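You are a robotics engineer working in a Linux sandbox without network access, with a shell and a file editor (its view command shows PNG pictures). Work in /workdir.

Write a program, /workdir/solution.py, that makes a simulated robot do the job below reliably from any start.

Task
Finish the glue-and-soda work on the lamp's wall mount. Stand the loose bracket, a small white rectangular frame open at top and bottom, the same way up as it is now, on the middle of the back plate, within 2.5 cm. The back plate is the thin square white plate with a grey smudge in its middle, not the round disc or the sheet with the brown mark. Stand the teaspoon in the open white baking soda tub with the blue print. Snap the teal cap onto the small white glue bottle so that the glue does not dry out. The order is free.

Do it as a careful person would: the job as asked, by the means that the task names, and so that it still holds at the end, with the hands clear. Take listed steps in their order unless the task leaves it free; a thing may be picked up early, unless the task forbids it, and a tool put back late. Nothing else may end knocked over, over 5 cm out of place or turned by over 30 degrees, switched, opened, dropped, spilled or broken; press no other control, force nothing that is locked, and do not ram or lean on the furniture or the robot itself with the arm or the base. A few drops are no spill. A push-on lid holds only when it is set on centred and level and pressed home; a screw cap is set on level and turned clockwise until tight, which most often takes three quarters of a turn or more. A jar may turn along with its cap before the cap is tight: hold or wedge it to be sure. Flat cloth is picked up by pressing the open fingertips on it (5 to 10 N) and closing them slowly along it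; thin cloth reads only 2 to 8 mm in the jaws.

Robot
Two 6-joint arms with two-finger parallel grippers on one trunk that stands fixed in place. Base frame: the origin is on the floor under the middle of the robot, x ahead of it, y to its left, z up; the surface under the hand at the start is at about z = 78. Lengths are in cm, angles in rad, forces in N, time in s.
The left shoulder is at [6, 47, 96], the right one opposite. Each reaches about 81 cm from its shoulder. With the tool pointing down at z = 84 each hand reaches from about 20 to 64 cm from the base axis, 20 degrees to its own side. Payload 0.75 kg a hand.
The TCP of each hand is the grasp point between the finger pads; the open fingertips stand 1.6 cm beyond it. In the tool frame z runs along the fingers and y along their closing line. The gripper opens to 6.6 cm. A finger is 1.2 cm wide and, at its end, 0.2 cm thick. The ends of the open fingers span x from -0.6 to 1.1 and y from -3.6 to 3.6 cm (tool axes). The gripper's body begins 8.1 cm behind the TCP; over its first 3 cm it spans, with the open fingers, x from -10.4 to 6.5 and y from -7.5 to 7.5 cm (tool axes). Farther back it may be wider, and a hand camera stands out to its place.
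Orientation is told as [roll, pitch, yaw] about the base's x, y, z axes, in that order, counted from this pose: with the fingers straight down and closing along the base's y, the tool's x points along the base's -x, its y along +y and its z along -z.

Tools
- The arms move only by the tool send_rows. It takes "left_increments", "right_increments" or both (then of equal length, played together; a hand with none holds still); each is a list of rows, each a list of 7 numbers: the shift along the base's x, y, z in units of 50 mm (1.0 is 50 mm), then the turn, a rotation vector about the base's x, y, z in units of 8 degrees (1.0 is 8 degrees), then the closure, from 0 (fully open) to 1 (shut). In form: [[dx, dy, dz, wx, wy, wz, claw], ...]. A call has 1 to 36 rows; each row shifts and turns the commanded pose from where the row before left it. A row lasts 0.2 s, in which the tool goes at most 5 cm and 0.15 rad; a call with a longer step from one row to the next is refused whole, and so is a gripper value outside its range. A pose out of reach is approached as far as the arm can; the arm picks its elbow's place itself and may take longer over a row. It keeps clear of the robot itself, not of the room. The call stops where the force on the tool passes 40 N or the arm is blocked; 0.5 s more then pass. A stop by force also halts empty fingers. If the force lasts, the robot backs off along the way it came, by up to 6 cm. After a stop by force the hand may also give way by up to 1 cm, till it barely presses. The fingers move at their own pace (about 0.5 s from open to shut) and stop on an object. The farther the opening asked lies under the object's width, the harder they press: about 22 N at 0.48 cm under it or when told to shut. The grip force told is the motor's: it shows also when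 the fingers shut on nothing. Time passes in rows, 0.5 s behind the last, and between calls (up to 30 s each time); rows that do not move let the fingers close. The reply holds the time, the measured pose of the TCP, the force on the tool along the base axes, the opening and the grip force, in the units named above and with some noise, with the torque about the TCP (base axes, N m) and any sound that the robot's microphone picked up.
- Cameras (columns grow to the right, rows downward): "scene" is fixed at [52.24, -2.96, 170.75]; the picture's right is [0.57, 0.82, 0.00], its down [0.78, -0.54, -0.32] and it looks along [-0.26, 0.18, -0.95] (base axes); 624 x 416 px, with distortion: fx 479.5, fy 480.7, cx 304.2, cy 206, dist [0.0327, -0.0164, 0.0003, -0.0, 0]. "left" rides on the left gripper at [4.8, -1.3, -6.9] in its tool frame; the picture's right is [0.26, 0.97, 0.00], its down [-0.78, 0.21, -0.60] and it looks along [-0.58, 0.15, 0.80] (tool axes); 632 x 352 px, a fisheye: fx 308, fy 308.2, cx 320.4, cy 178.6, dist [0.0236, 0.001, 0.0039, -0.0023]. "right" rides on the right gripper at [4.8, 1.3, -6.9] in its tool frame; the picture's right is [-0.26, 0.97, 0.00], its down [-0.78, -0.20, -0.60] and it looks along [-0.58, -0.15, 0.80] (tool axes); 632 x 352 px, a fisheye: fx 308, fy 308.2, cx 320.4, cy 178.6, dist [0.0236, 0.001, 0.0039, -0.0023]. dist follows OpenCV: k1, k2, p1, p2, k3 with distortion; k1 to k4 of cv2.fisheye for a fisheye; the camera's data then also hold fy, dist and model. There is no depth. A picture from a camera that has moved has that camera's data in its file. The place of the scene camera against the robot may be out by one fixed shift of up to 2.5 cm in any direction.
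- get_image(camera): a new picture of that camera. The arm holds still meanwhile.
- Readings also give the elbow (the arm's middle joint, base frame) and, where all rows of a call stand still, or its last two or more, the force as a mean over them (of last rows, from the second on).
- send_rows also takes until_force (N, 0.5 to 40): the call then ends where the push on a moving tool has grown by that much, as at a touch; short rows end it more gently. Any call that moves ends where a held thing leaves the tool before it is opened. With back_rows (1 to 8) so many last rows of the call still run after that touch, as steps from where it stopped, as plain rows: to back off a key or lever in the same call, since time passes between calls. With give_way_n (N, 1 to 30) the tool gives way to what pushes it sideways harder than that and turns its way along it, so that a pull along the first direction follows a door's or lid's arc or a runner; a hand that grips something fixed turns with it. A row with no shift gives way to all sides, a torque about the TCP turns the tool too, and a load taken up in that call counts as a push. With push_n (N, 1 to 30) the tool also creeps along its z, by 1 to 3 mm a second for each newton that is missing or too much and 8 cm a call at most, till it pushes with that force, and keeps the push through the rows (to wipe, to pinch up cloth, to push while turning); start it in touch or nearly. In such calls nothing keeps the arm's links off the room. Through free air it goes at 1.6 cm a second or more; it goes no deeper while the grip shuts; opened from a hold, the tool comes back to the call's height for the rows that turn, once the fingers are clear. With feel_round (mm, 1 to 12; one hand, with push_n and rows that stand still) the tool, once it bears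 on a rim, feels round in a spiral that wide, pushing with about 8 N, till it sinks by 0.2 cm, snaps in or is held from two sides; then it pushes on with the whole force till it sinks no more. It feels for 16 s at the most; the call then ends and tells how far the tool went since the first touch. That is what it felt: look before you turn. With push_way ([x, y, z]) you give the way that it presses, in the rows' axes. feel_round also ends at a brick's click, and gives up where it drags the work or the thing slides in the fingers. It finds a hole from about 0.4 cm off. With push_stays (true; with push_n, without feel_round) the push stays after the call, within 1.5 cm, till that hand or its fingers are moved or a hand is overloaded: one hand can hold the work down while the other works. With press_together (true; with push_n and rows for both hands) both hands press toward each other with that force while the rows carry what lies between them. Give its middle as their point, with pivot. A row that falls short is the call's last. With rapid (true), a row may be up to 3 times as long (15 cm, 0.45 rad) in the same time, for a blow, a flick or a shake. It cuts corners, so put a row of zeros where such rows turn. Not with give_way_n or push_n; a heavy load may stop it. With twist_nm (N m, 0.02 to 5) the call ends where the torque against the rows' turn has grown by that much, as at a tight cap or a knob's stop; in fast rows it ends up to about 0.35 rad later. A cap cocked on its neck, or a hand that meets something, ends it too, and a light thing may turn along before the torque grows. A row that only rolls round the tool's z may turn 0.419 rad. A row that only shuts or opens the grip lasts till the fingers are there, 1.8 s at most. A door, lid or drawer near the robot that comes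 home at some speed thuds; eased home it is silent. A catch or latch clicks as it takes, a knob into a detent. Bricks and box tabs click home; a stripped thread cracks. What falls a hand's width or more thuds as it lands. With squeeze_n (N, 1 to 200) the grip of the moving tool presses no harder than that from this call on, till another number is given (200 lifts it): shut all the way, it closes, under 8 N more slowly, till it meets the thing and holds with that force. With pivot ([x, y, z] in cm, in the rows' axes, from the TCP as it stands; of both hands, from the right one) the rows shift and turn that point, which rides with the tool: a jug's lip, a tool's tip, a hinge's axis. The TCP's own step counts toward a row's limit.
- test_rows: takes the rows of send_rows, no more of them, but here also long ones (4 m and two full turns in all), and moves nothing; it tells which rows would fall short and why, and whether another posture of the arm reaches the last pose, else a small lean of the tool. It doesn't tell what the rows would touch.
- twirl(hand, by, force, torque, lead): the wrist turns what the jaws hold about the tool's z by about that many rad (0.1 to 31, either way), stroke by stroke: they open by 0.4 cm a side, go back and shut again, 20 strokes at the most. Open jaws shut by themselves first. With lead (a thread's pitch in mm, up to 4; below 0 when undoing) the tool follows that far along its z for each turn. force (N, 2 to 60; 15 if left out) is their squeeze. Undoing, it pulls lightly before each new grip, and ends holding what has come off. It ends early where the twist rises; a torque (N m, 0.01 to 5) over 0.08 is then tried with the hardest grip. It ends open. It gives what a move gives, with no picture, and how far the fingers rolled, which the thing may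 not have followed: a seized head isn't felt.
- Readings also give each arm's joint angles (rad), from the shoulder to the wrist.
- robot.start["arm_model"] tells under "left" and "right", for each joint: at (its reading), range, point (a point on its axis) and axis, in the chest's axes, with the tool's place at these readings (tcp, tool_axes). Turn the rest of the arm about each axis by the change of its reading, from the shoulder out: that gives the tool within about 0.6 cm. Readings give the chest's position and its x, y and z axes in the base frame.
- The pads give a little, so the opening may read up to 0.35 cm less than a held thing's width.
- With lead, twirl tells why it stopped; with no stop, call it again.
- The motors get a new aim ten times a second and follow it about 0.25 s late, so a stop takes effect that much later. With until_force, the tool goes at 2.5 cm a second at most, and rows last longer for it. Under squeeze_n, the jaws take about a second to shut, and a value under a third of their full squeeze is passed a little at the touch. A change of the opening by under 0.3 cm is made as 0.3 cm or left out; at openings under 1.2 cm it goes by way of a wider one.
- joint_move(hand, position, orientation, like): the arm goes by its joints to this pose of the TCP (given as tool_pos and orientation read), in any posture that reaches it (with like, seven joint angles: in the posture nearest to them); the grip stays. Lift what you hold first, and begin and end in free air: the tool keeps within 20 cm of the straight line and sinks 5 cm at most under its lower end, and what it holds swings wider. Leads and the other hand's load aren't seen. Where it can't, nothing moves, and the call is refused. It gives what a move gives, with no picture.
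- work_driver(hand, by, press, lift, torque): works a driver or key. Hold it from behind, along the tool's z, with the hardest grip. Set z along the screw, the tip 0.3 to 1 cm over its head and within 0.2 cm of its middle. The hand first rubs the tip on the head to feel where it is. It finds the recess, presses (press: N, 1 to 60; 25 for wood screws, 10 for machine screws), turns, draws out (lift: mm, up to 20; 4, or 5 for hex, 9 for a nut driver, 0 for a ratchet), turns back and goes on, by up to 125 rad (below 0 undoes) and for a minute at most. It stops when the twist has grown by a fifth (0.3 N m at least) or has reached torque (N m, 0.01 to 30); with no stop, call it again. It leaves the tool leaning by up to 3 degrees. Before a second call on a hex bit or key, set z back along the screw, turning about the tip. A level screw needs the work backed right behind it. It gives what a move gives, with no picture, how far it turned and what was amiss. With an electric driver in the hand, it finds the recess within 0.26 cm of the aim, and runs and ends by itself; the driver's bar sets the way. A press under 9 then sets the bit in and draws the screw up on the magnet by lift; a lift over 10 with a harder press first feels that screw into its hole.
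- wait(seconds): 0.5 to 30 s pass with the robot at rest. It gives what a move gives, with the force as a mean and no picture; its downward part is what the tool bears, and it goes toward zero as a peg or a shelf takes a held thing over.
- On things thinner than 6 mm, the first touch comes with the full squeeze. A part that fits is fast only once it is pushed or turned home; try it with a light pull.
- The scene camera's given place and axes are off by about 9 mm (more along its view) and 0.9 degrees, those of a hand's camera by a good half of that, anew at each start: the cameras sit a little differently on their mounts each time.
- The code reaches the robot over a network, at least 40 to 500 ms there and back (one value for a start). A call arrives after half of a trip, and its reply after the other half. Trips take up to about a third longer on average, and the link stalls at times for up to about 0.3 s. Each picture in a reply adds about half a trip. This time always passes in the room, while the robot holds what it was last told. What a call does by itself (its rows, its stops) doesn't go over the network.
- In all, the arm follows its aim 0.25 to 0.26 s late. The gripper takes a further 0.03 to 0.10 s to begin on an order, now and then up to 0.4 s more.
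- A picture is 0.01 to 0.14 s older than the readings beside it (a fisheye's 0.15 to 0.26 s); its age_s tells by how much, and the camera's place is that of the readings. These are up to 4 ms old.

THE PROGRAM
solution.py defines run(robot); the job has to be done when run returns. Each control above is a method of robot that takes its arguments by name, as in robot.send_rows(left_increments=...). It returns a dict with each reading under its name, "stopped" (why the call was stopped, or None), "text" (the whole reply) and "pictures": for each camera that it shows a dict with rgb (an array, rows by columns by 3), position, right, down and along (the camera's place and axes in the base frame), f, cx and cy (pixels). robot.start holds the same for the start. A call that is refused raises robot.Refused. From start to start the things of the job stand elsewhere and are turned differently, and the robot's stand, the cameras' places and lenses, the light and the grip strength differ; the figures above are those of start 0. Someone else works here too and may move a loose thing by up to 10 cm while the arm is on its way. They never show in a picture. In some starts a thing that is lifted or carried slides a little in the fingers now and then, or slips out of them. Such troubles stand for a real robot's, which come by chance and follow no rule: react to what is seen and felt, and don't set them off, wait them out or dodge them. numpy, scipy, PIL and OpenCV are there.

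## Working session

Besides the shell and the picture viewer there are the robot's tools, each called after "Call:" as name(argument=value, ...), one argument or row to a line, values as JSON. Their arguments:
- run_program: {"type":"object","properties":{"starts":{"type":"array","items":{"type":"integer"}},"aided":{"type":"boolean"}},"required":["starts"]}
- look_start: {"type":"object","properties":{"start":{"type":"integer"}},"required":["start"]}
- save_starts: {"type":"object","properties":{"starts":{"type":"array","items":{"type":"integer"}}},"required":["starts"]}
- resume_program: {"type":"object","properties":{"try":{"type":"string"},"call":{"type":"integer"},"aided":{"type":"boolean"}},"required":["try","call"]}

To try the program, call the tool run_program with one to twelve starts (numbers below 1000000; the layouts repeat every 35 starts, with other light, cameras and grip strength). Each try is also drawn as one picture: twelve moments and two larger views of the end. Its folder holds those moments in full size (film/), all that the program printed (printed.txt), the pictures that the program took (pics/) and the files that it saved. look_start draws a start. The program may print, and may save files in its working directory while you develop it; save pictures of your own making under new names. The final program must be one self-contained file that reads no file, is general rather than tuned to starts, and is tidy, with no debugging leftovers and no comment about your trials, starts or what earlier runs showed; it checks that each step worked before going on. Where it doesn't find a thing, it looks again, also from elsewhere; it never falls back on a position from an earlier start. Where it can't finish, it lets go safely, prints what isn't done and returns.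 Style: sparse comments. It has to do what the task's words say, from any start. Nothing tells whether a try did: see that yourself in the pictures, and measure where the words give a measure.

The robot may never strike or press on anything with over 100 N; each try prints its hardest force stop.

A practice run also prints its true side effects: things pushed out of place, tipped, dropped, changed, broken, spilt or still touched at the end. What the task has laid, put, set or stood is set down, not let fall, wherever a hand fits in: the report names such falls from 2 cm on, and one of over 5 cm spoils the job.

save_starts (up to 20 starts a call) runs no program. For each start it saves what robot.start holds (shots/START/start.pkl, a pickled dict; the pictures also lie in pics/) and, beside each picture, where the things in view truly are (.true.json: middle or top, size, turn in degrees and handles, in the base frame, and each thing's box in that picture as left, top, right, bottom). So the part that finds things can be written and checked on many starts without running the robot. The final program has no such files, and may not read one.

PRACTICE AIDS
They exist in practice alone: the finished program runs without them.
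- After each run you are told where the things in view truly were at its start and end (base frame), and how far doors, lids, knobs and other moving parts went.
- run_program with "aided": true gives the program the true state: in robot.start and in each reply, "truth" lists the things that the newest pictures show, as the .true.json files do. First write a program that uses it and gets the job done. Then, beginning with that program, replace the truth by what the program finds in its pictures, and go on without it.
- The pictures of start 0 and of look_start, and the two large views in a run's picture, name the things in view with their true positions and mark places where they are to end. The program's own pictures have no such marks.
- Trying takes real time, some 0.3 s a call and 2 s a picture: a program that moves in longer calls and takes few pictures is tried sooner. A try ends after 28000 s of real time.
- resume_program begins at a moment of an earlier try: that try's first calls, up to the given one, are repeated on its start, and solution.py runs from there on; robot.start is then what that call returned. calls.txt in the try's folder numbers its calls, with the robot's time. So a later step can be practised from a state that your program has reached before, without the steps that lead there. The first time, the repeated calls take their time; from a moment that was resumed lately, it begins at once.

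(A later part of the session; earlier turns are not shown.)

View /tmp/a.png

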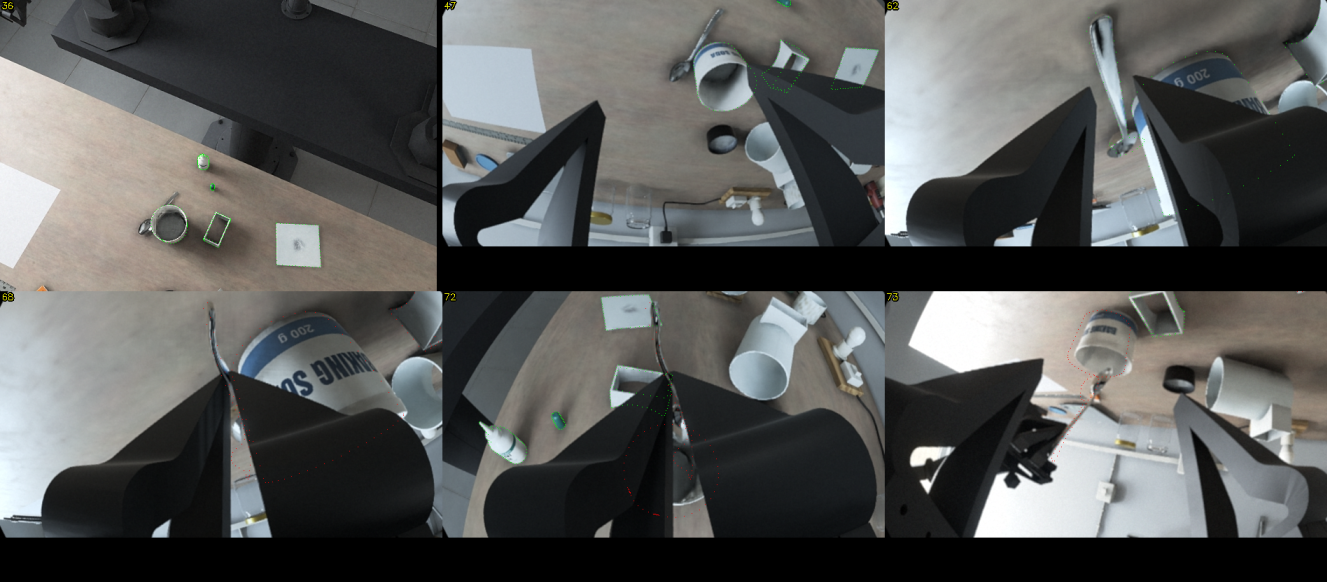

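```bash
cd /workdir && cat mk.sh && sh mk.sh && wc -l src/*.py dev/clean.py solution.py && cat src/a_geometry.py src/b_shapes.py
```

```text
cd /workdir; cat src/[a-y]_*.py > dev/clean.py; cat dev/clean.py $1 dev/tail.py > solution.py; python3 -c "import ast;ast.parse(open('solution.py').read())"
   106 src/a_geometry.py
   127 src/b_shapes.py
   205 src/c_view.py
   192 src/d_arm.py
   322 src/e_world.py
   398 src/f_jobs.py
  1350 dev/clean.py
  1453 solution.py
  4153 total
"""Stands the bracket on the back plate, snaps the cap on the glue bottle and stands the spoon in the soda tub.

Things are found by fitting their outlines to the pictures. One Kalman filter holds their poses together with the
errors of the arms and cameras. Lengths are in cm, angles in rad, poses are 4 x 4 matrices.
"""
import cv2
import numpy as np
from scipy.spatial import cKDTree
from scipy.spatial.transform import Rotation

TABLE = 78.0
DEG = np.pi / 180
X, Y, Z = np.eye(3)
DOWN = np.diag([-1.0, 1.0, -1.0, 1.0])
PAD, TIP = 0.38, 1.5  # the middle of the finger pads along the tool's x, and the fingertips along its z


# Geometry

def norm(v):
    return np.linalg.norm(v, axis=-1)


def unit(v):
    return v / np.maximum(norm(v), 1e-9)[..., None]


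def shift(p):
    p = np.asarray(p, float)
    pose = np.tile(np.eye(4), p.shape[:-1] + (1, 1))
    pose[..., :3, 3] = p
    return pose


def turn(axis, angle):
    angle = np.asarray(angle, float)
    i, j = (axis + 1) % 3, (axis + 2) % 3
    pose = np.tile(np.eye(4), angle.shape + (1, 1))
    pose[..., i, i] = pose[..., j, j] = np.cos(angle)
    pose[..., j, i], pose[..., i, j] = np.sin(angle), -np.sin(angle)
    return pose


def motion(twist):
    pose = shift(twist[..., :3])
    pose[..., :3, :3] = Rotation.from_rotvec(twist[..., 3:]).as_matrix()
    return pose


def twist_of(pose):
    return np.concatenate([pose[..., :3, 3], Rotation.from_matrix(pose[..., :3, :3]).as_rotvec()], -1)


def inv(pose):
    return np.linalg.inv(pose)


def difference(goal, start):
    """The shift and the turn about the base's axes that lead from one pose to another."""
    return np.concatenate([(goal - start)[..., :3, 3], twist_of(goal @ inv(start))[..., 3:]], -1)


def adjoint(pose):
    axes = pose[:3, :3]
    return np.block([[axes, np.cross(pose[:3, 3], axes.T).T], [np.zeros((3, 3)), axes]])


def apply(pose, points):
    return points @ np.swapaxes(pose[..., :3, :3], -1, -2) + pose[..., None, :3, 3]


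def grid(*values):
    return np.stack(np.meshgrid(*values, indexing='ij'), -1).reshape(-1, len(values)).astype(float)


def circle(radius, z, count=12):
    angle = np.arange(count) * 2 * np.pi / count
    return np.c_[radius * np.cos(angle), radius * np.sin(angle), np.full(count, z)]


def line(corners, step=0.3):
    """Rows of point and direction along a polyline."""
    corners = np.array(corners, float)
    legs = np.diff(corners, axis=0)
    ends = np.r_[0, np.cumsum(norm(legs))]
    count = max(2, int(ends[-1] / step))
    along = (np.arange(count) + 0.5) / count * ends[-1]
    leg = np.searchsorted(ends, along) - 1
    return np.c_[corners[leg] + unit(legs[leg]) * (along - ends[leg])[:, None], unit(legs[leg])]


def crease(edge, left, right, eye):
    """The part of an edge between two faces that is on the silhouette."""
    sight = eye - edge[:, :3]
    side = 1.0 * ((sight * left).sum(1) > 0) - ((sight * right).sum(1) > 0)
    return np.c_[edge[:, :3], edge[:, 3:] * side[:, None]][side != 0]


def pointing(point, yaw, tilt):
    """Tool poses with level jaws; the tilt swings the fingers from straight down toward the yaw."""
    return shift(point) @ turn(2, yaw) @ turn(1, -tilt) @ DOWN


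def bearing(v):
    return np.arctan2(v[1], v[0])


# Shapes. An outline runs anticlockwise as seen from the eye, the hull bounds a thing, the cloud covers its surface
# and the core shows its colour. A tint is how the tones of a picture change on leaving a thing of that colour.

TINTS = {'white': (-0.4, 1.6, 0), 'teal': (-0.6, 0, 1), 'grey': (0, 1.8, 0), 'black': (2, 0, 0)}


class Shape:
    round, rests = False, [np.eye(4)]  # the ways it can rest on the table, the usual one first


class Lathe(Shape):
    round = True

    def __init__(self, colour, core, step, profile):
        self.colour, self.core, self.step, self.profile = colour, core, step, np.array(profile, float)
        self.rests = [np.eye(4), shift(profile[1][0] * Z) @ turn(1, np.pi / 2)]
        self.hull = np.vstack([circle(r, z) for r, z in profile[1:-1]])
        self.side = line([(r, 0, z) for r, z in profile], step)
        wall = line([(r, 0, z) for r, z in profile[1:-1]], 0.5)[:, [0, 2]]
        self.cloud = np.vstack([circle(r, z, 1 + int(11 * r)) for r, z in [*wall, profile[-2]]])

    def outline(self, eye):
        r, _, z, dr, _, dz = self.side.T
        reach = (r * dz - dr * (z - eye[2])) / (dz * np.hypot(*eye[:2]) + 1e-9)
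        grazed = np.abs(reach) < 1
        r, z, dr, dz = (np.tile(v[grazed], 2) for v in (r, z, dr, dz))
        angle = np.arctan2(eye[1], eye[0]) + np.outer([1, -1], np.arccos(reach[grazed])).ravel()
        out = np.c_[np.cos(angle), np.sin(angle), 0 * angle]
        points = out * r[:, None] + np.outer(z, Z)
        parts = [np.c_[points, unit(np.cross(eye - points, out * dz[:, None] - np.outer(dr, Z)))]]
        legs = np.diff(self.profile, axis=0)
        for (r, z), below, above in zip(self.profile[1:], legs, legs[1:]):
            if below[0] * above[1] > below[1] * above[0]:
                out = circle(1, 0, max(8, int(2 * np.pi * r / self.step)))
                faces = [out * leg[1] - Z * leg[0] for leg in (above, below)]
                parts.append(crease(np.c_[out * r + Z * z, np.cross(Z, out)], *faces, eye))
        edge = np.vstack(parts)
        rays = edge[:, None, :3] + unit(eye - edge[:, :3])[:, None] * np.arange(0.2, 9, 0.15)[:, None]
        radius = np.interp(rays[..., 2], self.profile[1:-1, 1], self.profile[1:-1, 0], left=0, right=0)
        return edge[(norm(rays[..., :2]) > radius - 0.01).all(1)]


class Plate(Shape):
    colour = 'white'
    hull = grid([-5, 5], [-5.3, 5.3], [0, 0.2])
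    rim = line(hull[[1, 5, 7, 3, 1]], 0.4)
    core, cloud = circle(4, 0.2), grid(np.linspace(-5, 5, 8), np.linspace(-5.3, 5.3, 8), [0])

    def outline(self, eye):
        return self.rim


class Bracket(Shape):
    """A frame with a flat top rim and an arch cut from the foot of each long wall."""
    colour = 'white'
    rests = [np.eye(4), shift(2 * Z) @ turn(0, np.pi / 2)]
    hull = grid([-3.5, 3.5], [-2, 2], [0, 4])
    opening = line(hull[[1, 3, 7, 5, 1]] * [0.915, 0.85, 1], 0.4)
    core = line(hull[[1, 3, 7, 5, 1]] * [0.96, 0.93, 1], 1.5)[:, :3]

    def __init__(self):
        self.edges = []
        corners = self.hull[[0, 4, 6, 2, 0]]
        self.cloud = np.vstack([line(corners + z * Z, 0.6)[:, :3] for z in np.linspace(0, 4, 7)])
        for a, b in zip(corners, corners[1:]):
            face = np.cross(unit(b - a), Z)
            foot = np.linspace(b, a, 9)
            foot[:, 2] = np.sqrt(4.45 ** 2 - foot[:, 0] ** 2) - 2.75
            self.edges += [(line([a + 4 * Z, b + 4 * Z]), Z, face), (line(foot), -Z, face),
                           (line([b, b + 4 * Z]), face, unit(b - a))]

    def outline(self, eye):
        return np.vstack([crease(*edge, eye) for edge in self.edges] + [self.opening] * int(eye[2] > 4))


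class Spoon(Shape):
    """The bowl points along x. Each station has its x, half width, top and depth."""
    colour = 'grey'
    rests = [np.eye(4), shift(1.46 * Z) @ turn(0, np.pi) @ turn(1, -0.067)]
    STATIONS = [(-7, 0.15, 0.12, 0.12), (-6.7, 0.42, 0.12, 0.12), (-5.8, 0.48, 0.12, 0.12), (-4, 0.42, 0.27, 0.16),
                (-2, 0.33, 0.65, 0.18), (0, 0.26, 1.05, 0.2), (1.7, 0.2, 1.35, 0.22), (2.45, 0.25, 1.3, 0.25),
                (2.8, 0.8, 1.28, 0.55), (3.5, 1.27, 1.23, 0.95), (4.6, 1.45, 1.16, 1.12), (5.7, 1.27, 1.09, 0.9),
                (6.5, 0.85, 1.03, 0.5), (6.95, 0.28, 1.0, 0.12)]

    def __init__(self, count=None):
        arc = circle(1, 0)[:7]
        self.sections = np.array([np.c_[np.full(7, x), half * arc[:, 0], top - depth * arc[:, 1]]
                                  for x, half, top, depth in self.STATIONS[:count]])
        self.hull = np.vstack(self.sections[:, ::3])
        self.core, self.cloud = self.sections[2:-1, 0] * [1, 0, 1], self.outline(99 * Z)[::2, :3]

    def outline(self, eye):
        across = (self.sections * np.cross(eye - self.sections[:, :1], X)).sum(-1)
        rows = np.arange(len(across))
        ring = np.vstack([self.sections[rows, across.argmin(1)], self.sections[rows, across.argmax(1)][::-1]])
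        return line(np.vstack([ring, ring[0]]))


class Fingers(Shape):
    colour = 'black'

    def __init__(self, width):
        self.width = width
        finger = np.vstack([grid(np.linspace(-0.12 - 0.34 * back, 0.88 + 0.21 * back, 3),
                                 width / 2 + np.array([0, 0.04 + 0.42 * back]), [1.45 - back])
                            for back in (0, 0.6, 1.3, 2, 3, 4, 5, 6.2, 7.5)])
        knuckle = circle(1.5, 0)[:, [0, 2, 1]] + (0.85, width / 2, -4.7)
        knuckle = np.vstack([knuckle + y * Y for y in (0.3, 1.8, 3.3)])
        self.solids = [part * [1, side, 1] for side in (1, -1) for part in (finger, knuckle)]

    def outline(self, eye):
        corners = np.array([(1.49, 1.28, -1.5), (0.88, 0.04, 1.45), (-0.12, 0, 1.45), (-1.46, 0.35, -2.5)])
        edge = line(corners[:4 if self.width > 1 else 2] + Y * self.width / 2, 0.22)
        return np.vstack([edge, edge * [1, -1, 1, -1, 1, -1]])


SHAPES = {
    'plate': Plate(),
    'tub': Lathe('grey', circle(2.5, 4), 0.35, [(0, 0), (3.8, 0), (4.12, 5.5), (4.22, 6.85), (0, 6.85)]),
    'bracket': Bracket(),
    'spoon': Spoon(),
    'bottle': Lathe('grey', circle(0.8, 4), 0.18, [(0, 0), (1.27, 0), (1.42, 0.12), (1.42, 4.43), (1.29, 4.92),
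                    (0.95, 5.3), (0.79, 5.4), (0.8, 6.15), (0.35, 6.38), (0.09, 8.6), (0, 8.6)]),
    'cap': Lathe('teal', np.outer([1.2, 1.8, 2.4], Z), 0.12, [(0, 0), (0.58, 0), (0.5, 2.54), (0.34, 2.8), (0, 2.8)]),
}
```

```bash
cd /workdir && cat src/c_view.py src/d_arm.py
```

```text
# Pictures

def sample(image, pixels):
    flat = pixels.reshape(-1, pixels.shape[-2], 2).astype(np.float32)
    return cv2.remap(image, flat, None, cv2.INTER_LINEAR).reshape(pixels.shape[:-1] + image.shape[2:])


def blurred(image, sigma):
    return cv2.GaussianBlur(image, (0, 0), sigma)


def ramp(value, zero, one):
    return np.clip((value - zero) / (one - zero), 0, 1)


class View:
    """One picture. Poses given to it are in the camera's frame."""

    def __init__(self, picture):
        self.focal = np.array([picture['f'], picture['fy']])
        self.centre = np.array([picture['cx'], picture['cy']])
        self.dist, self.fisheye = picture['dist'], picture['model'] == 'fisheye'
        self.pose = shift(picture['position'])
        self.pose[:3, :3] = Rotation.from_matrix(np.c_[picture['right'], picture['down'], picture['along']]).as_matrix()
        red, green, blue = cv2.split(np.log(blurred(picture['rgb'].astype(np.float32), 0.7) + 20))
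        self.tones = np.dstack([(red + green + blue) / 3, 3 * (red - blue), 3 * (red - green)])
        across, down = (cv2.Sobel(blurred(self.tones, 0.7), -1, *way) / 8 for way in ((1, 0), (0, 1)))
        xx, xy, yy = (across * across).sum(2), (across * down).sum(2), (down * down).sum(2)
        self.grain = np.dstack([xx - yy, 2 * xy]) / (xx + yy + 0.035 ** 2)[..., None]
        self.free = np.pad(np.ones(np.subtract(red.shape, 6), np.float32), 3)
        self.pixels = np.dstack(np.indices(red.shape)[::-1])
        if self.fisheye:
            self.free[norm((self.pixels - self.centre) / self.focal) > 1.06] = 0
        self.cache, self.colours = {}, {}

    def project(self, points):
        off_axis = np.hypot(points[..., 0], points[..., 1]) + 1e-9
        if self.fisheye:
            ray, terms = np.arctan2(off_axis, points[..., 2]), self.dist[::-1]
        else:
            ray, terms = off_axis / points[..., 2], [self.dist[i] for i in (4, 1, 0)]
        ray = ray * np.polyval([*terms, 1], ray * ray)
        return points[..., :2] * (ray / off_axis)[..., None] * self.focal + self.centre

    def trace(self, poses, edge):
        """Pixels and outward normals of an outline."""
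        pixels = self.project(apply(poses, edge[:, :3]))
        ahead = unit(self.project(apply(poses, edge[:, :3] + 0.01 * edge[:, 3:])) - pixels)
        return pixels, ahead[..., ::-1] * [-1, 1]

    def without(self, solids, margin=3):
        """The mask of usable pixels, less those that convex solids cover."""
        free = self.free.copy()
        for points in solids:
            hull = cv2.convexHull(np.round(self.project(points)).astype(np.int32))
            cv2.fillConvexPoly(free, hull, 0)
            cv2.polylines(free, [hull], True, 0, 2 * margin)
        return free

    def match(self, shape, poses, edge, free, blur):
        """How well the outline lies on the picture at each pose (1 is ideal), and how much of it is in sight."""
        if blur not in self.cache:
            self.cache[blur] = blurred(self.grain, blur) * max(1, blur / 2), blurred(self.tones, blur / 2)
        grain, tones = self.cache[blur]
        pixels, normal = self.trace(poses, edge)
        nx, ny = normal[..., 0], normal[..., 1]
        lined = (sample(grain, pixels) * np.stack([nx * nx - ny * ny, 2 * nx * ny], -1)).sum(-1)
        step = sample(tones, pixels + (1 + blur) * normal) - sample(tones, pixels - (0.5 + blur) * normal)
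        seen = sample(free, pixels)
        contrast = np.tanh(np.maximum(step @ TINTS[shape.colour], -0.15) + 1.2 * np.abs(step[..., 0]))
        score = ((lined + contrast) * seen).sum(-1) / np.maximum(2 * seen.sum(-1), len(edge))
        size = self.focal[0] * norm(np.ptp(edge[:, :3], axis=0)) / norm(poses[..., :3, 3])
        side_on = ramp(norm(np.ptp(pixels, axis=-2)) / size, 0.2, 0.5)
        return score * side_on, seen.mean(-1)

    def edges(self, shape, pixels, normal, reach):
        """Distance to the likeliest edge along each normal, and its strength."""
        offsets = np.arange(-reach - 1, reach + 1.01, 0.5)
        profile = sample(self.tones, pixels[:, None] + offsets[:, None] * normal[:, None])
        slope, offsets = profile[:, 2:] - profile[:, :-2], offsets[1:-1]
        strength = norm(slope) * (0.7 + 0.3 * np.tanh(3 * unit(slope) @ unit(np.array(TINTS[shape.colour]))))
        best = (strength * np.exp(-0.5 * (offsets / reach) ** 2))[:, 1:-1].argmax(1) + 1
        before, peak, after = (strength[np.arange(len(best)), best + i] for i in (-1, 0, 1))
        between = np.clip(0.5 * (before - after) / np.minimum(before - 2 * peak + after, -1e-6), -1, 1)
        return offsets[best] + 0.5 * between, peak

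    def snap(self, shape, pose, spread, error, free):
        """Draws the outline onto the edges, starting at pose @ motion(error), under a prior of covariance spread."""
        swell = 0
        for reach in (5, 4, 3, 2.5, 2, 1.5, 1.5):
            now = pose @ motion(error)
            edge = shape.outline(inv(now)[:3, 3])
            pixels, normal = self.trace(now, edge)
            seen = sample(free, pixels) > 0.5
            if seen.sum() < 10:
                return None
            points, pixels, normal = edge[seen, :3], pixels[seen], normal[seen]
            gap, strength = self.edges(shape, pixels, normal, reach)
            nudged = self.project(apply(pose @ motion(error + 1e-4 * np.eye(6)), points))
            slopes = ((nudged - pixels) * normal).sum(-1).T / 1e-4
            gap = gap + slopes @ error
            for _ in range(4):
                weight = np.minimum(strength / 0.07, 1) / (1 + ((gap - slopes @ error - swell) / (reach / 2)) ** 2) ** 2
                weight *= 2 * min(1, 30 / len(points))
                share = weight / (weight.sum() + 0.5 ** -2)  # blur may swell or shrink the whole outline a little
                weighted = (slopes - share @ slopes).T * weight
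                information, pull = weighted @ slopes, weighted @ gap
                error = np.linalg.solve(np.eye(6) + spread @ information, spread @ pull)
                swell = share @ (gap - slopes @ error)
        now = pose @ motion(error)
        score, seen = self.match(shape, now, edge, free, 0.5)
        return Fit(now, score, seen, information, pull, error @ np.linalg.solve(spread + 1e-9 * np.eye(6), error))

    def track(self, shape, pose, spread, free):
        """The best fit near an expected pose."""
        edge = shape.outline(inv(pose)[:3, 3])
        if len(edge) < 10 or pose[2, 3] < 0.3 * norm(pose[:3, 3]):
            return None
        sparse = edge[::1 + len(edge) // 70]
        values, axes = np.linalg.eigh(spread)
        errors = SCATTER @ (axes * np.sqrt(np.maximum(values, 0))).T
        pixels = self.project(apply(pose @ motion(errors[:100]), sparse[::4, :3]))
        blur = int(np.clip(norm(pixels.std(0)).mean() / 5, 1, 4))
        errors = errors[:200 * blur * blur]
        poses = pose @ motion(errors)
        scores = self.match(shape, poses, sparse, free, blur)[0] - 0.004 * norm(SCATTER[:len(errors)]) ** 2
        pixels, fits = self.project(apply(poses, sparse[::4, :3])), []
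        for _ in range(1 + blur):
            best = scores.argmax()
            fits.append(self.snap(shape, pose, spread, errors[best], free))
            scores[norm(pixels - pixels[best]).mean(1) < 2 * blur] = -9
        fit = max(filter(None, fits), key=lambda fit: fit.score - 0.004 * fit.surprise, default=None)
        if fit and fit.seen > 0.22:
            doubt = 0.004 * fit.surprise + 0.04 * blur + 0.15 * blur * max(0, 0.7 - fit.seen)
            fit.merit = (fit.score - doubt) * (fit.surprise < 30)
            return fit
        return None

    def classify(self, table, free):
        """Tells the colours of things from that of the bare table, which varies smoothly with the light."""
        pixels = self.project(apply(table, grid(np.arange(24, 76), np.arange(-50, 51), [0])))
        pixels = pixels[sample(free, pixels) > 0.5]
        scaled = (self.pixels - pixels.mean(0)) / pixels.std(0)
        terms = np.polynomial.polynomial.polyvander2d(scaled[..., 0], scaled[..., 1], [3, 3])
        tones = self.tones - np.median(sample(self.tones, pixels), 0)
        column, row = pixels.astype(int).T
        basis, values, factors = terms[row, column], tones[row, column], np.zeros((16, 3))
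        for scale in (0.3, 0.25, 0.2, 0.15, 0.15, 0.1, 0.1):
            weighted = basis.T / (1 + (norm(values - basis @ factors) / scale) ** 2) ** 2
            factors = np.linalg.solve(weighted @ basis + np.eye(16), weighted @ values)
        light, warm, red = cv2.split((tones - terms @ factors).astype(np.float32))
        bare = ramp(warm, -0.35, -0.15) * ramp(light, 0.25, 0.12) * ramp(light, -1, -0.7) * ramp(red, -0.5, -0.25)
        self.colours = {'bare': bare, 'grey': 1 - bare * ramp(light, -0.3, -0.1),
                        'white': (1 - bare) * ramp(light, -0.35, 0), 'teal': ramp(red - warm / 2, -0.1, -0.4) * (warm < 0)}

    def likeness(self, shape, poses, edge):
        """Whether the core has the thing's colour and bare table lies round it, from 0 to 1."""
        if not self.colours:
            return 0.7
        pixels, normal = self.trace(poses, edge)
        around = pixels + normal * 1.2 * self.focal[0] / norm(poses[..., :3, 3])[..., None, None]
        core = sample(self.colours[shape.colour], self.project(apply(poses, shape.core)))
        return (core.mean(-1) + sample(self.colours['bare'], around).mean(-1) ** 2) / 2

    def hunt(self, shape, table, rest, area, free):
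        """Fits of a thing resting anywhere in an area (x from, to, y from, to) of the table, the best first."""
        step = 0.4 if norm(np.ptp(shape.hull[:, :2], axis=0)) < 5 else 0.7
        tile = grid(*[np.arange(step / 2, 8, step) - 4] * 2, [0])
        rests = turn(2, np.arange(0, 1 if shape.round and rest[2, 2] > 0.9 else 360, 10) * DEG) @ rest
        found = []
        for middle in grid(np.arange(area[0] + 4, area[1] + 4, 8), np.arange(area[2] + 4, area[3] + 4, 8), [0]):
            blur = int(np.clip(0.5 + 0.4 * self.focal[0] / norm(apply(table, middle[None])[0]), 2, 5))
            for rest in rests:
                poses = table @ shift(middle + tile) @ rest
                core = self.project(apply(poses, shape.core))
                poses = poses[(sample(self.colours.get(shape.colour, free), core) * sample(free, core)).mean(1) > 0.15]
                edge = shape.outline(inv(table @ shift(middle) @ rest)[:3, 3]) if len(poses) else []
                if len(edge):
                    edge = edge[::1 + len(edge) // 36]
                    scores = self.match(shape, poses, edge, free, blur)[0] + self.likeness(shape, poses, edge)
                    found.append((scores.max(), poses[scores.argmax()]))
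        fits, tried = [], []
        for _, pose in sorted(found, key=lambda item: -item[0]):
            if len(tried) < 20 and sum(norm(pose[:3, 3] - other[:3, 3]) < 3 for other in tried) < 4:
                tried.append(pose)
                axes = np.kron(np.eye(2), (inv(pose) @ table)[:3, :3])
                spread = axes @ np.diag([1, 1, 0.8, 0.02, 0.02, 0.15]) ** 2 @ axes.T
                fit = self.snap(shape, pose, spread, np.zeros(6), free)
                if fit:
                    alike = self.likeness(shape, fit.pose, shape.outline(inv(fit.pose)[:3, 3]))
                    fit.merit = (fit.score + alike) * (0.25 + 0.25 * fit.seen)
                    fits.append(fit)
        return sorted(fits, key=lambda fit: -fit.merit)


class Fit:
    def __init__(self, pose, score, seen, information, pull, surprise):
        self.pose, self.score, self.seen = pose, score, seen
        self.information, self.pull, self.surprise = information, pull, surprise
        self.merit = score


SCATTER = np.vstack([np.zeros(6), 1.4 * np.random.default_rng(0).standard_normal((3200, 6))])


# The robot

class Setback(Exception):
    """A step did not go as planned; the job starts again from a fresh look."""


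class Belief:
    """Kalman filter over named errors of six numbers each."""

    def __init__(self, names):
        self.block = {name: slice(6 * i, 6 * i + 6) for i, name in enumerate(names)}
        self.mean, self.cov = np.zeros(6 * len(names)), np.zeros((6 * len(names),) * 2)

    def __getitem__(self, name):
        return self.mean[self.block[name]]

    def widen(self, name, sigma, frame=np.eye(4)):
        block, scaled = self.block[name], adjoint(frame) * sigma
        self.cov[block, block] += scaled @ scaled.T

    def reset(self, name, sigma, frame=np.eye(4), keep=0.0):
        block = self.block[name]
        self.mean[block] *= keep
        self.cov[block] *= keep
        self.cov[:, block] *= keep
        self.widen(name, np.sqrt(1 - keep ** 2) * np.array(sigma), frame)

    def tie(self, name, slopes):
        """Lets an error share in others."""
        mix = np.eye(len(self.mean))
        mix[self.block[name]] += slopes
        self.cov = mix @ self.cov @ mix.T

    def attach(self, frame, name, offset=np.eye(4)):
        """A frame is a pose and its slopes against all errors. Returns one fixed to it up to the named error."""
        pose, slopes = frame[0] @ offset @ motion(self[name]), frame[1].copy()
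        slopes[:, self.block[name]] += adjoint(pose)
        return pose, slopes

    def origin(self):
        return np.eye(4), np.zeros((6, len(self.mean)))

    def update(self, slopes, spread, fit):
        gain = self.cov @ slopes.T @ inv(np.eye(6) + fit.information @ spread)
        self.mean += gain @ fit.pull
        self.cov -= gain @ fit.information @ slopes @ self.cov
        self.cov = (self.cov + self.cov.T) / 2


class Arm:
    LOW = np.array([-2.6, -1.55, 0.55, -2.85, 0.22, -2.85])
    HIGH = np.array([2.6, 1.36, 2.8, 2.85, 2.08, 2.85])
    SLACK = np.array([0.003, 0.017, 0.005, 0.004, 0.004, 0.003])  # how far friction lets each joint trail
    BODY = np.vstack([np.c_[grid(np.linspace(-8.9, 5, 7), np.linspace(-6, 6, 6), [-9.6]), np.full(42, 1.5)],
                      np.c_[grid(np.linspace(-7.4, 3.5, 4), [-4.5, 0, 4.5], [-13]), np.full(12, 3.0)],
                      [(0, 0, -17, 4.5), (4.8, 0, -8.2, 2.5)]])

    def __init__(self, robot, side, belief):
        self.robot, self.side, self.belief = robot, side, belief
        model = robot.start['arm_model'][side]
        points = np.vstack([np.array(model['point'])[1:6:2], model['tcp']])
        self.shoulder, self.lengths = points[0] + robot.start['chest position'], norm(np.diff(points, axis=0))
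        self.claw, self.slack, self.sounds = 0.0, np.zeros(6), ''
        self.joints, self.load, self.practised = None, None, False
        belief.reset((side, 'joints'), np.array([0.8, 0.8, 0.8, 2.3, 1.6, 2.8]) * DEG)
        belief.reset((side, 'mount'), [0.6, 0.6, 0.6, 0.008, 0.008, 0.008])
        self.read(robot.start)
        self.lens = View(robot.start['pictures'][side])
        self.mount = inv(self.links(self.joints)[2]) @ self.lens.pose

    def links(self, joints):
        """Poses of the elbow, the wrist and the tool."""
        q, reach = np.moveaxis(joints, -1, 0), shift(np.outer(self.lengths, Z))
        elbow = shift(self.shoulder) @ turn(2, q[0]) @ turn(1, q[1]) @ reach[0]
        wrist = elbow @ turn(1, q[2]) @ reach[1]
        return elbow, wrist, wrist @ turn(2, q[3]) @ turn(1, q[4]) @ turn(2, q[5]) @ reach[2]

    def angles(self, tool):
        upper, fore, hand = self.lengths
        wrist = tool[..., :3, 3] - hand * tool[..., :3, 2] - self.shoulder
        span = norm(wrist)
        bend = np.arccos(np.clip((span ** 2 - upper ** 2 - fore ** 2) / (2 * upper * fore), -1, 1))
        waist = np.arctan2(wrist[..., 1], wrist[..., 0])
        lean = np.arccos(wrist[..., 2] / span) - np.arctan2(fore * np.sin(bend), upper + fore * np.cos(bend))
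        rest = turn(1, -lean - bend) @ turn(2, -waist) @ tool
        return np.stack([waist, lean, bend, np.arctan2(rest[..., 1, 2], rest[..., 0, 2]),
                         np.arccos(np.clip(rest[..., 2, 2], -1, 1)),
                         np.arctan2(rest[..., 2, 1], -rest[..., 2, 0])], -1)

    def frame(self):
        """Where the tool truly is, as far as is known."""
        joints = self.joints + self.belief[self.side, 'joints']
        pose, slopes = self.links(joints)[2], self.belief.origin()[1]
        nudged = self.links(joints + 1e-5 * np.eye(6))[2]
        slopes[:, self.belief.block[self.side, 'joints']] = twist_of(nudged @ inv(pose)).T / 1e-5
        return self.belief.attach((pose, slopes), (self.side, 'drift'))

    @property
    def pose(self):
        return self.frame()[0]

    def solve(self, goal):
        """The true joint angles that bring the tool to a goal."""
        return self.angles(goal @ inv(motion(self.belief[self.side, 'drift'])))

    def strain(self, goals):
        joints = self.solve(goals)
        margin = np.minimum(joints - self.LOW, self.HIGH - joints)
        cost = 6 * (np.maximum(0.35 - margin, 0) ** 2).sum(-1) + 0.03 * (joints[..., [3, 5]] ** 2).sum(-1)
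        cost += 2 * ramp(joints[..., 2], 1, 0.55) ** 2  # in a stretched arm, friction reads as a large force
        return np.where(margin.min(-1) > 0, cost, np.inf)

    def balls(self, joints, width):
        """Centres and radii of balls that fill the forearm and the gripper."""
        _, wrist, tool = self.links(joints)
        fingers = np.vstack(Fingers(width).solids)
        forearm = apply(wrist, np.outer(np.arange(0, -25, -5), Z))
        centres = np.concatenate([forearm, apply(tool, self.BODY[:, :3]), apply(tool, fingers)], -2)
        return centres, np.r_[np.full(5, 5.0), self.BODY[:, 3], np.zeros(len(fingers))]

    def solids(self):
        """Convex parts that cover the arm, the fingers first."""
        elbow, wrist, _ = self.links(self.joints)
        hand = Fingers(self.width).solids + [grid([-10.5, 6.5], [-7.5, 7.5], [-8, -18])]
        corners = np.array([self.shoulder, elbow[:3, 3], wrist[:3, 3]])[:, None] + grid(*[[-4.5, 4.5]] * 3)
        return [apply(self.pose, part) for part in hand] + [np.vstack(corners[:2]), np.vstack(corners[1:])]

    def sees(self, tools, points, width):
        """The share of some points that the hand's camera would see from each pose."""
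        free = self.lens.without([apply(inv(self.mount), part) for part in Fingers(width).solids])
        return sample(free, self.lens.project(apply(inv(tools @ self.mount), points))).mean(-1)

    def locate(self, tool):
        joints = self.angles(tool)
        keep = 0 if self.joints is None else np.exp(-np.abs(joints - self.joints).sum())
        self.belief.reset((self.side, 'drift'), [0.15, 0.15, 0.15, 0.005, 0.005, 0.005], keep=keep)
        self.joints = joints

    def read(self, reply):
        self.reply, self.width = reply, reply[self.side + '_width']
        self.force = np.array(reply[self.side + '_ft_force'])
        self.sounds += str(reply.get('heard') or '')
        tool = shift(reply[self.side + '_tool_pos'])
        tool[:3, :3] = Rotation.from_euler('xyz', reply[self.side + '_orientation']).as_matrix()
        self.locate(tool @ DOWN)

    def play(self, steps, rests=1, **options):
        """Plays steps of the tool; tells whether they ran to their end."""
        steps = np.vstack([np.reshape(steps, (-1, 6)), np.zeros((rests, 6))])
        rows = np.c_[steps[:, :3] / 5, steps[:, 3:] / (8 * DEG), np.full(len(steps), self.claw)]
        for part in np.array_split(rows, 1 + (len(rows) - 1) // 36):
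            self.read(self.robot.send_rows(**{self.side + '_increments': part.tolist()}, **options))
            if self.load and (self.width < self.load.girth or 'left the tool' in str(self.reply['stopped'])):
                thing = self.load
                thing.put(thing.pose, np.zeros(6))
                thing.fallen = True
                thing.miss('slipped out of the fingers')
            if self.reply['stopped']:
                return False
        return True

    def follow(self, route, pace=4.0):
        """Moves along a dense route of true joint angles, gently at its ends, and takes up the joints' slack."""
        def steps(joints):
            tools = self.links(joints - self.belief[self.side, 'joints'])[2]
            return difference(tools[1:], tools[:-1])

        aims = [route[0] + self.slack]
        for before, after in zip(route, route[1:]):
            self.slack = np.clip(self.slack + 5 * (after - before), -self.SLACK, self.SLACK)
            aims.append(after + self.slack)
        fine = steps(np.array(aims))
        effort = np.r_[0, np.cumsum(np.maximum(norm(fine[:, :3]) / pace, norm(fine[:, 3:]) / 0.14) + 1e-9)]
        time = np.linspace(0, 1, 1 + int(np.ceil(1.3 * effort[-1])))
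        marks = effort[-1] * (time - 0.25 * np.sin(2 * np.pi * time) / (2 * np.pi))
        if not self.play(steps(np.stack([np.interp(marks, effort, aim) for aim in np.transpose(aims)], 1))):
            raise Setback(f"the {self.side} arm was stopped: {self.reply['stopped']}")

    def route(self, goal, lift=0.0):
        """From here to a goal by the joints, with the shoulder raised in between."""
        start, end = self.solve(self.pose), np.clip(self.solve(goal), self.LOW - 0.1, self.HIGH + 0.1)
        up = lift * np.eye(6)[1]
        return np.vstack([np.linspace(start, start - up, 5)[:-1], np.linspace(start - up, end - up, 25),
                          np.linspace(end - up, end, 5)[1:]])

    def move(self, goal, pace=4.0):
        self.follow(self.route(goal), pace)

    def grip(self, width, squeeze=200):
        self.claw = float(np.clip(1 - width / 6.6, 0, 1))
        self.play([], rests=7, squeeze_n=squeeze)
```

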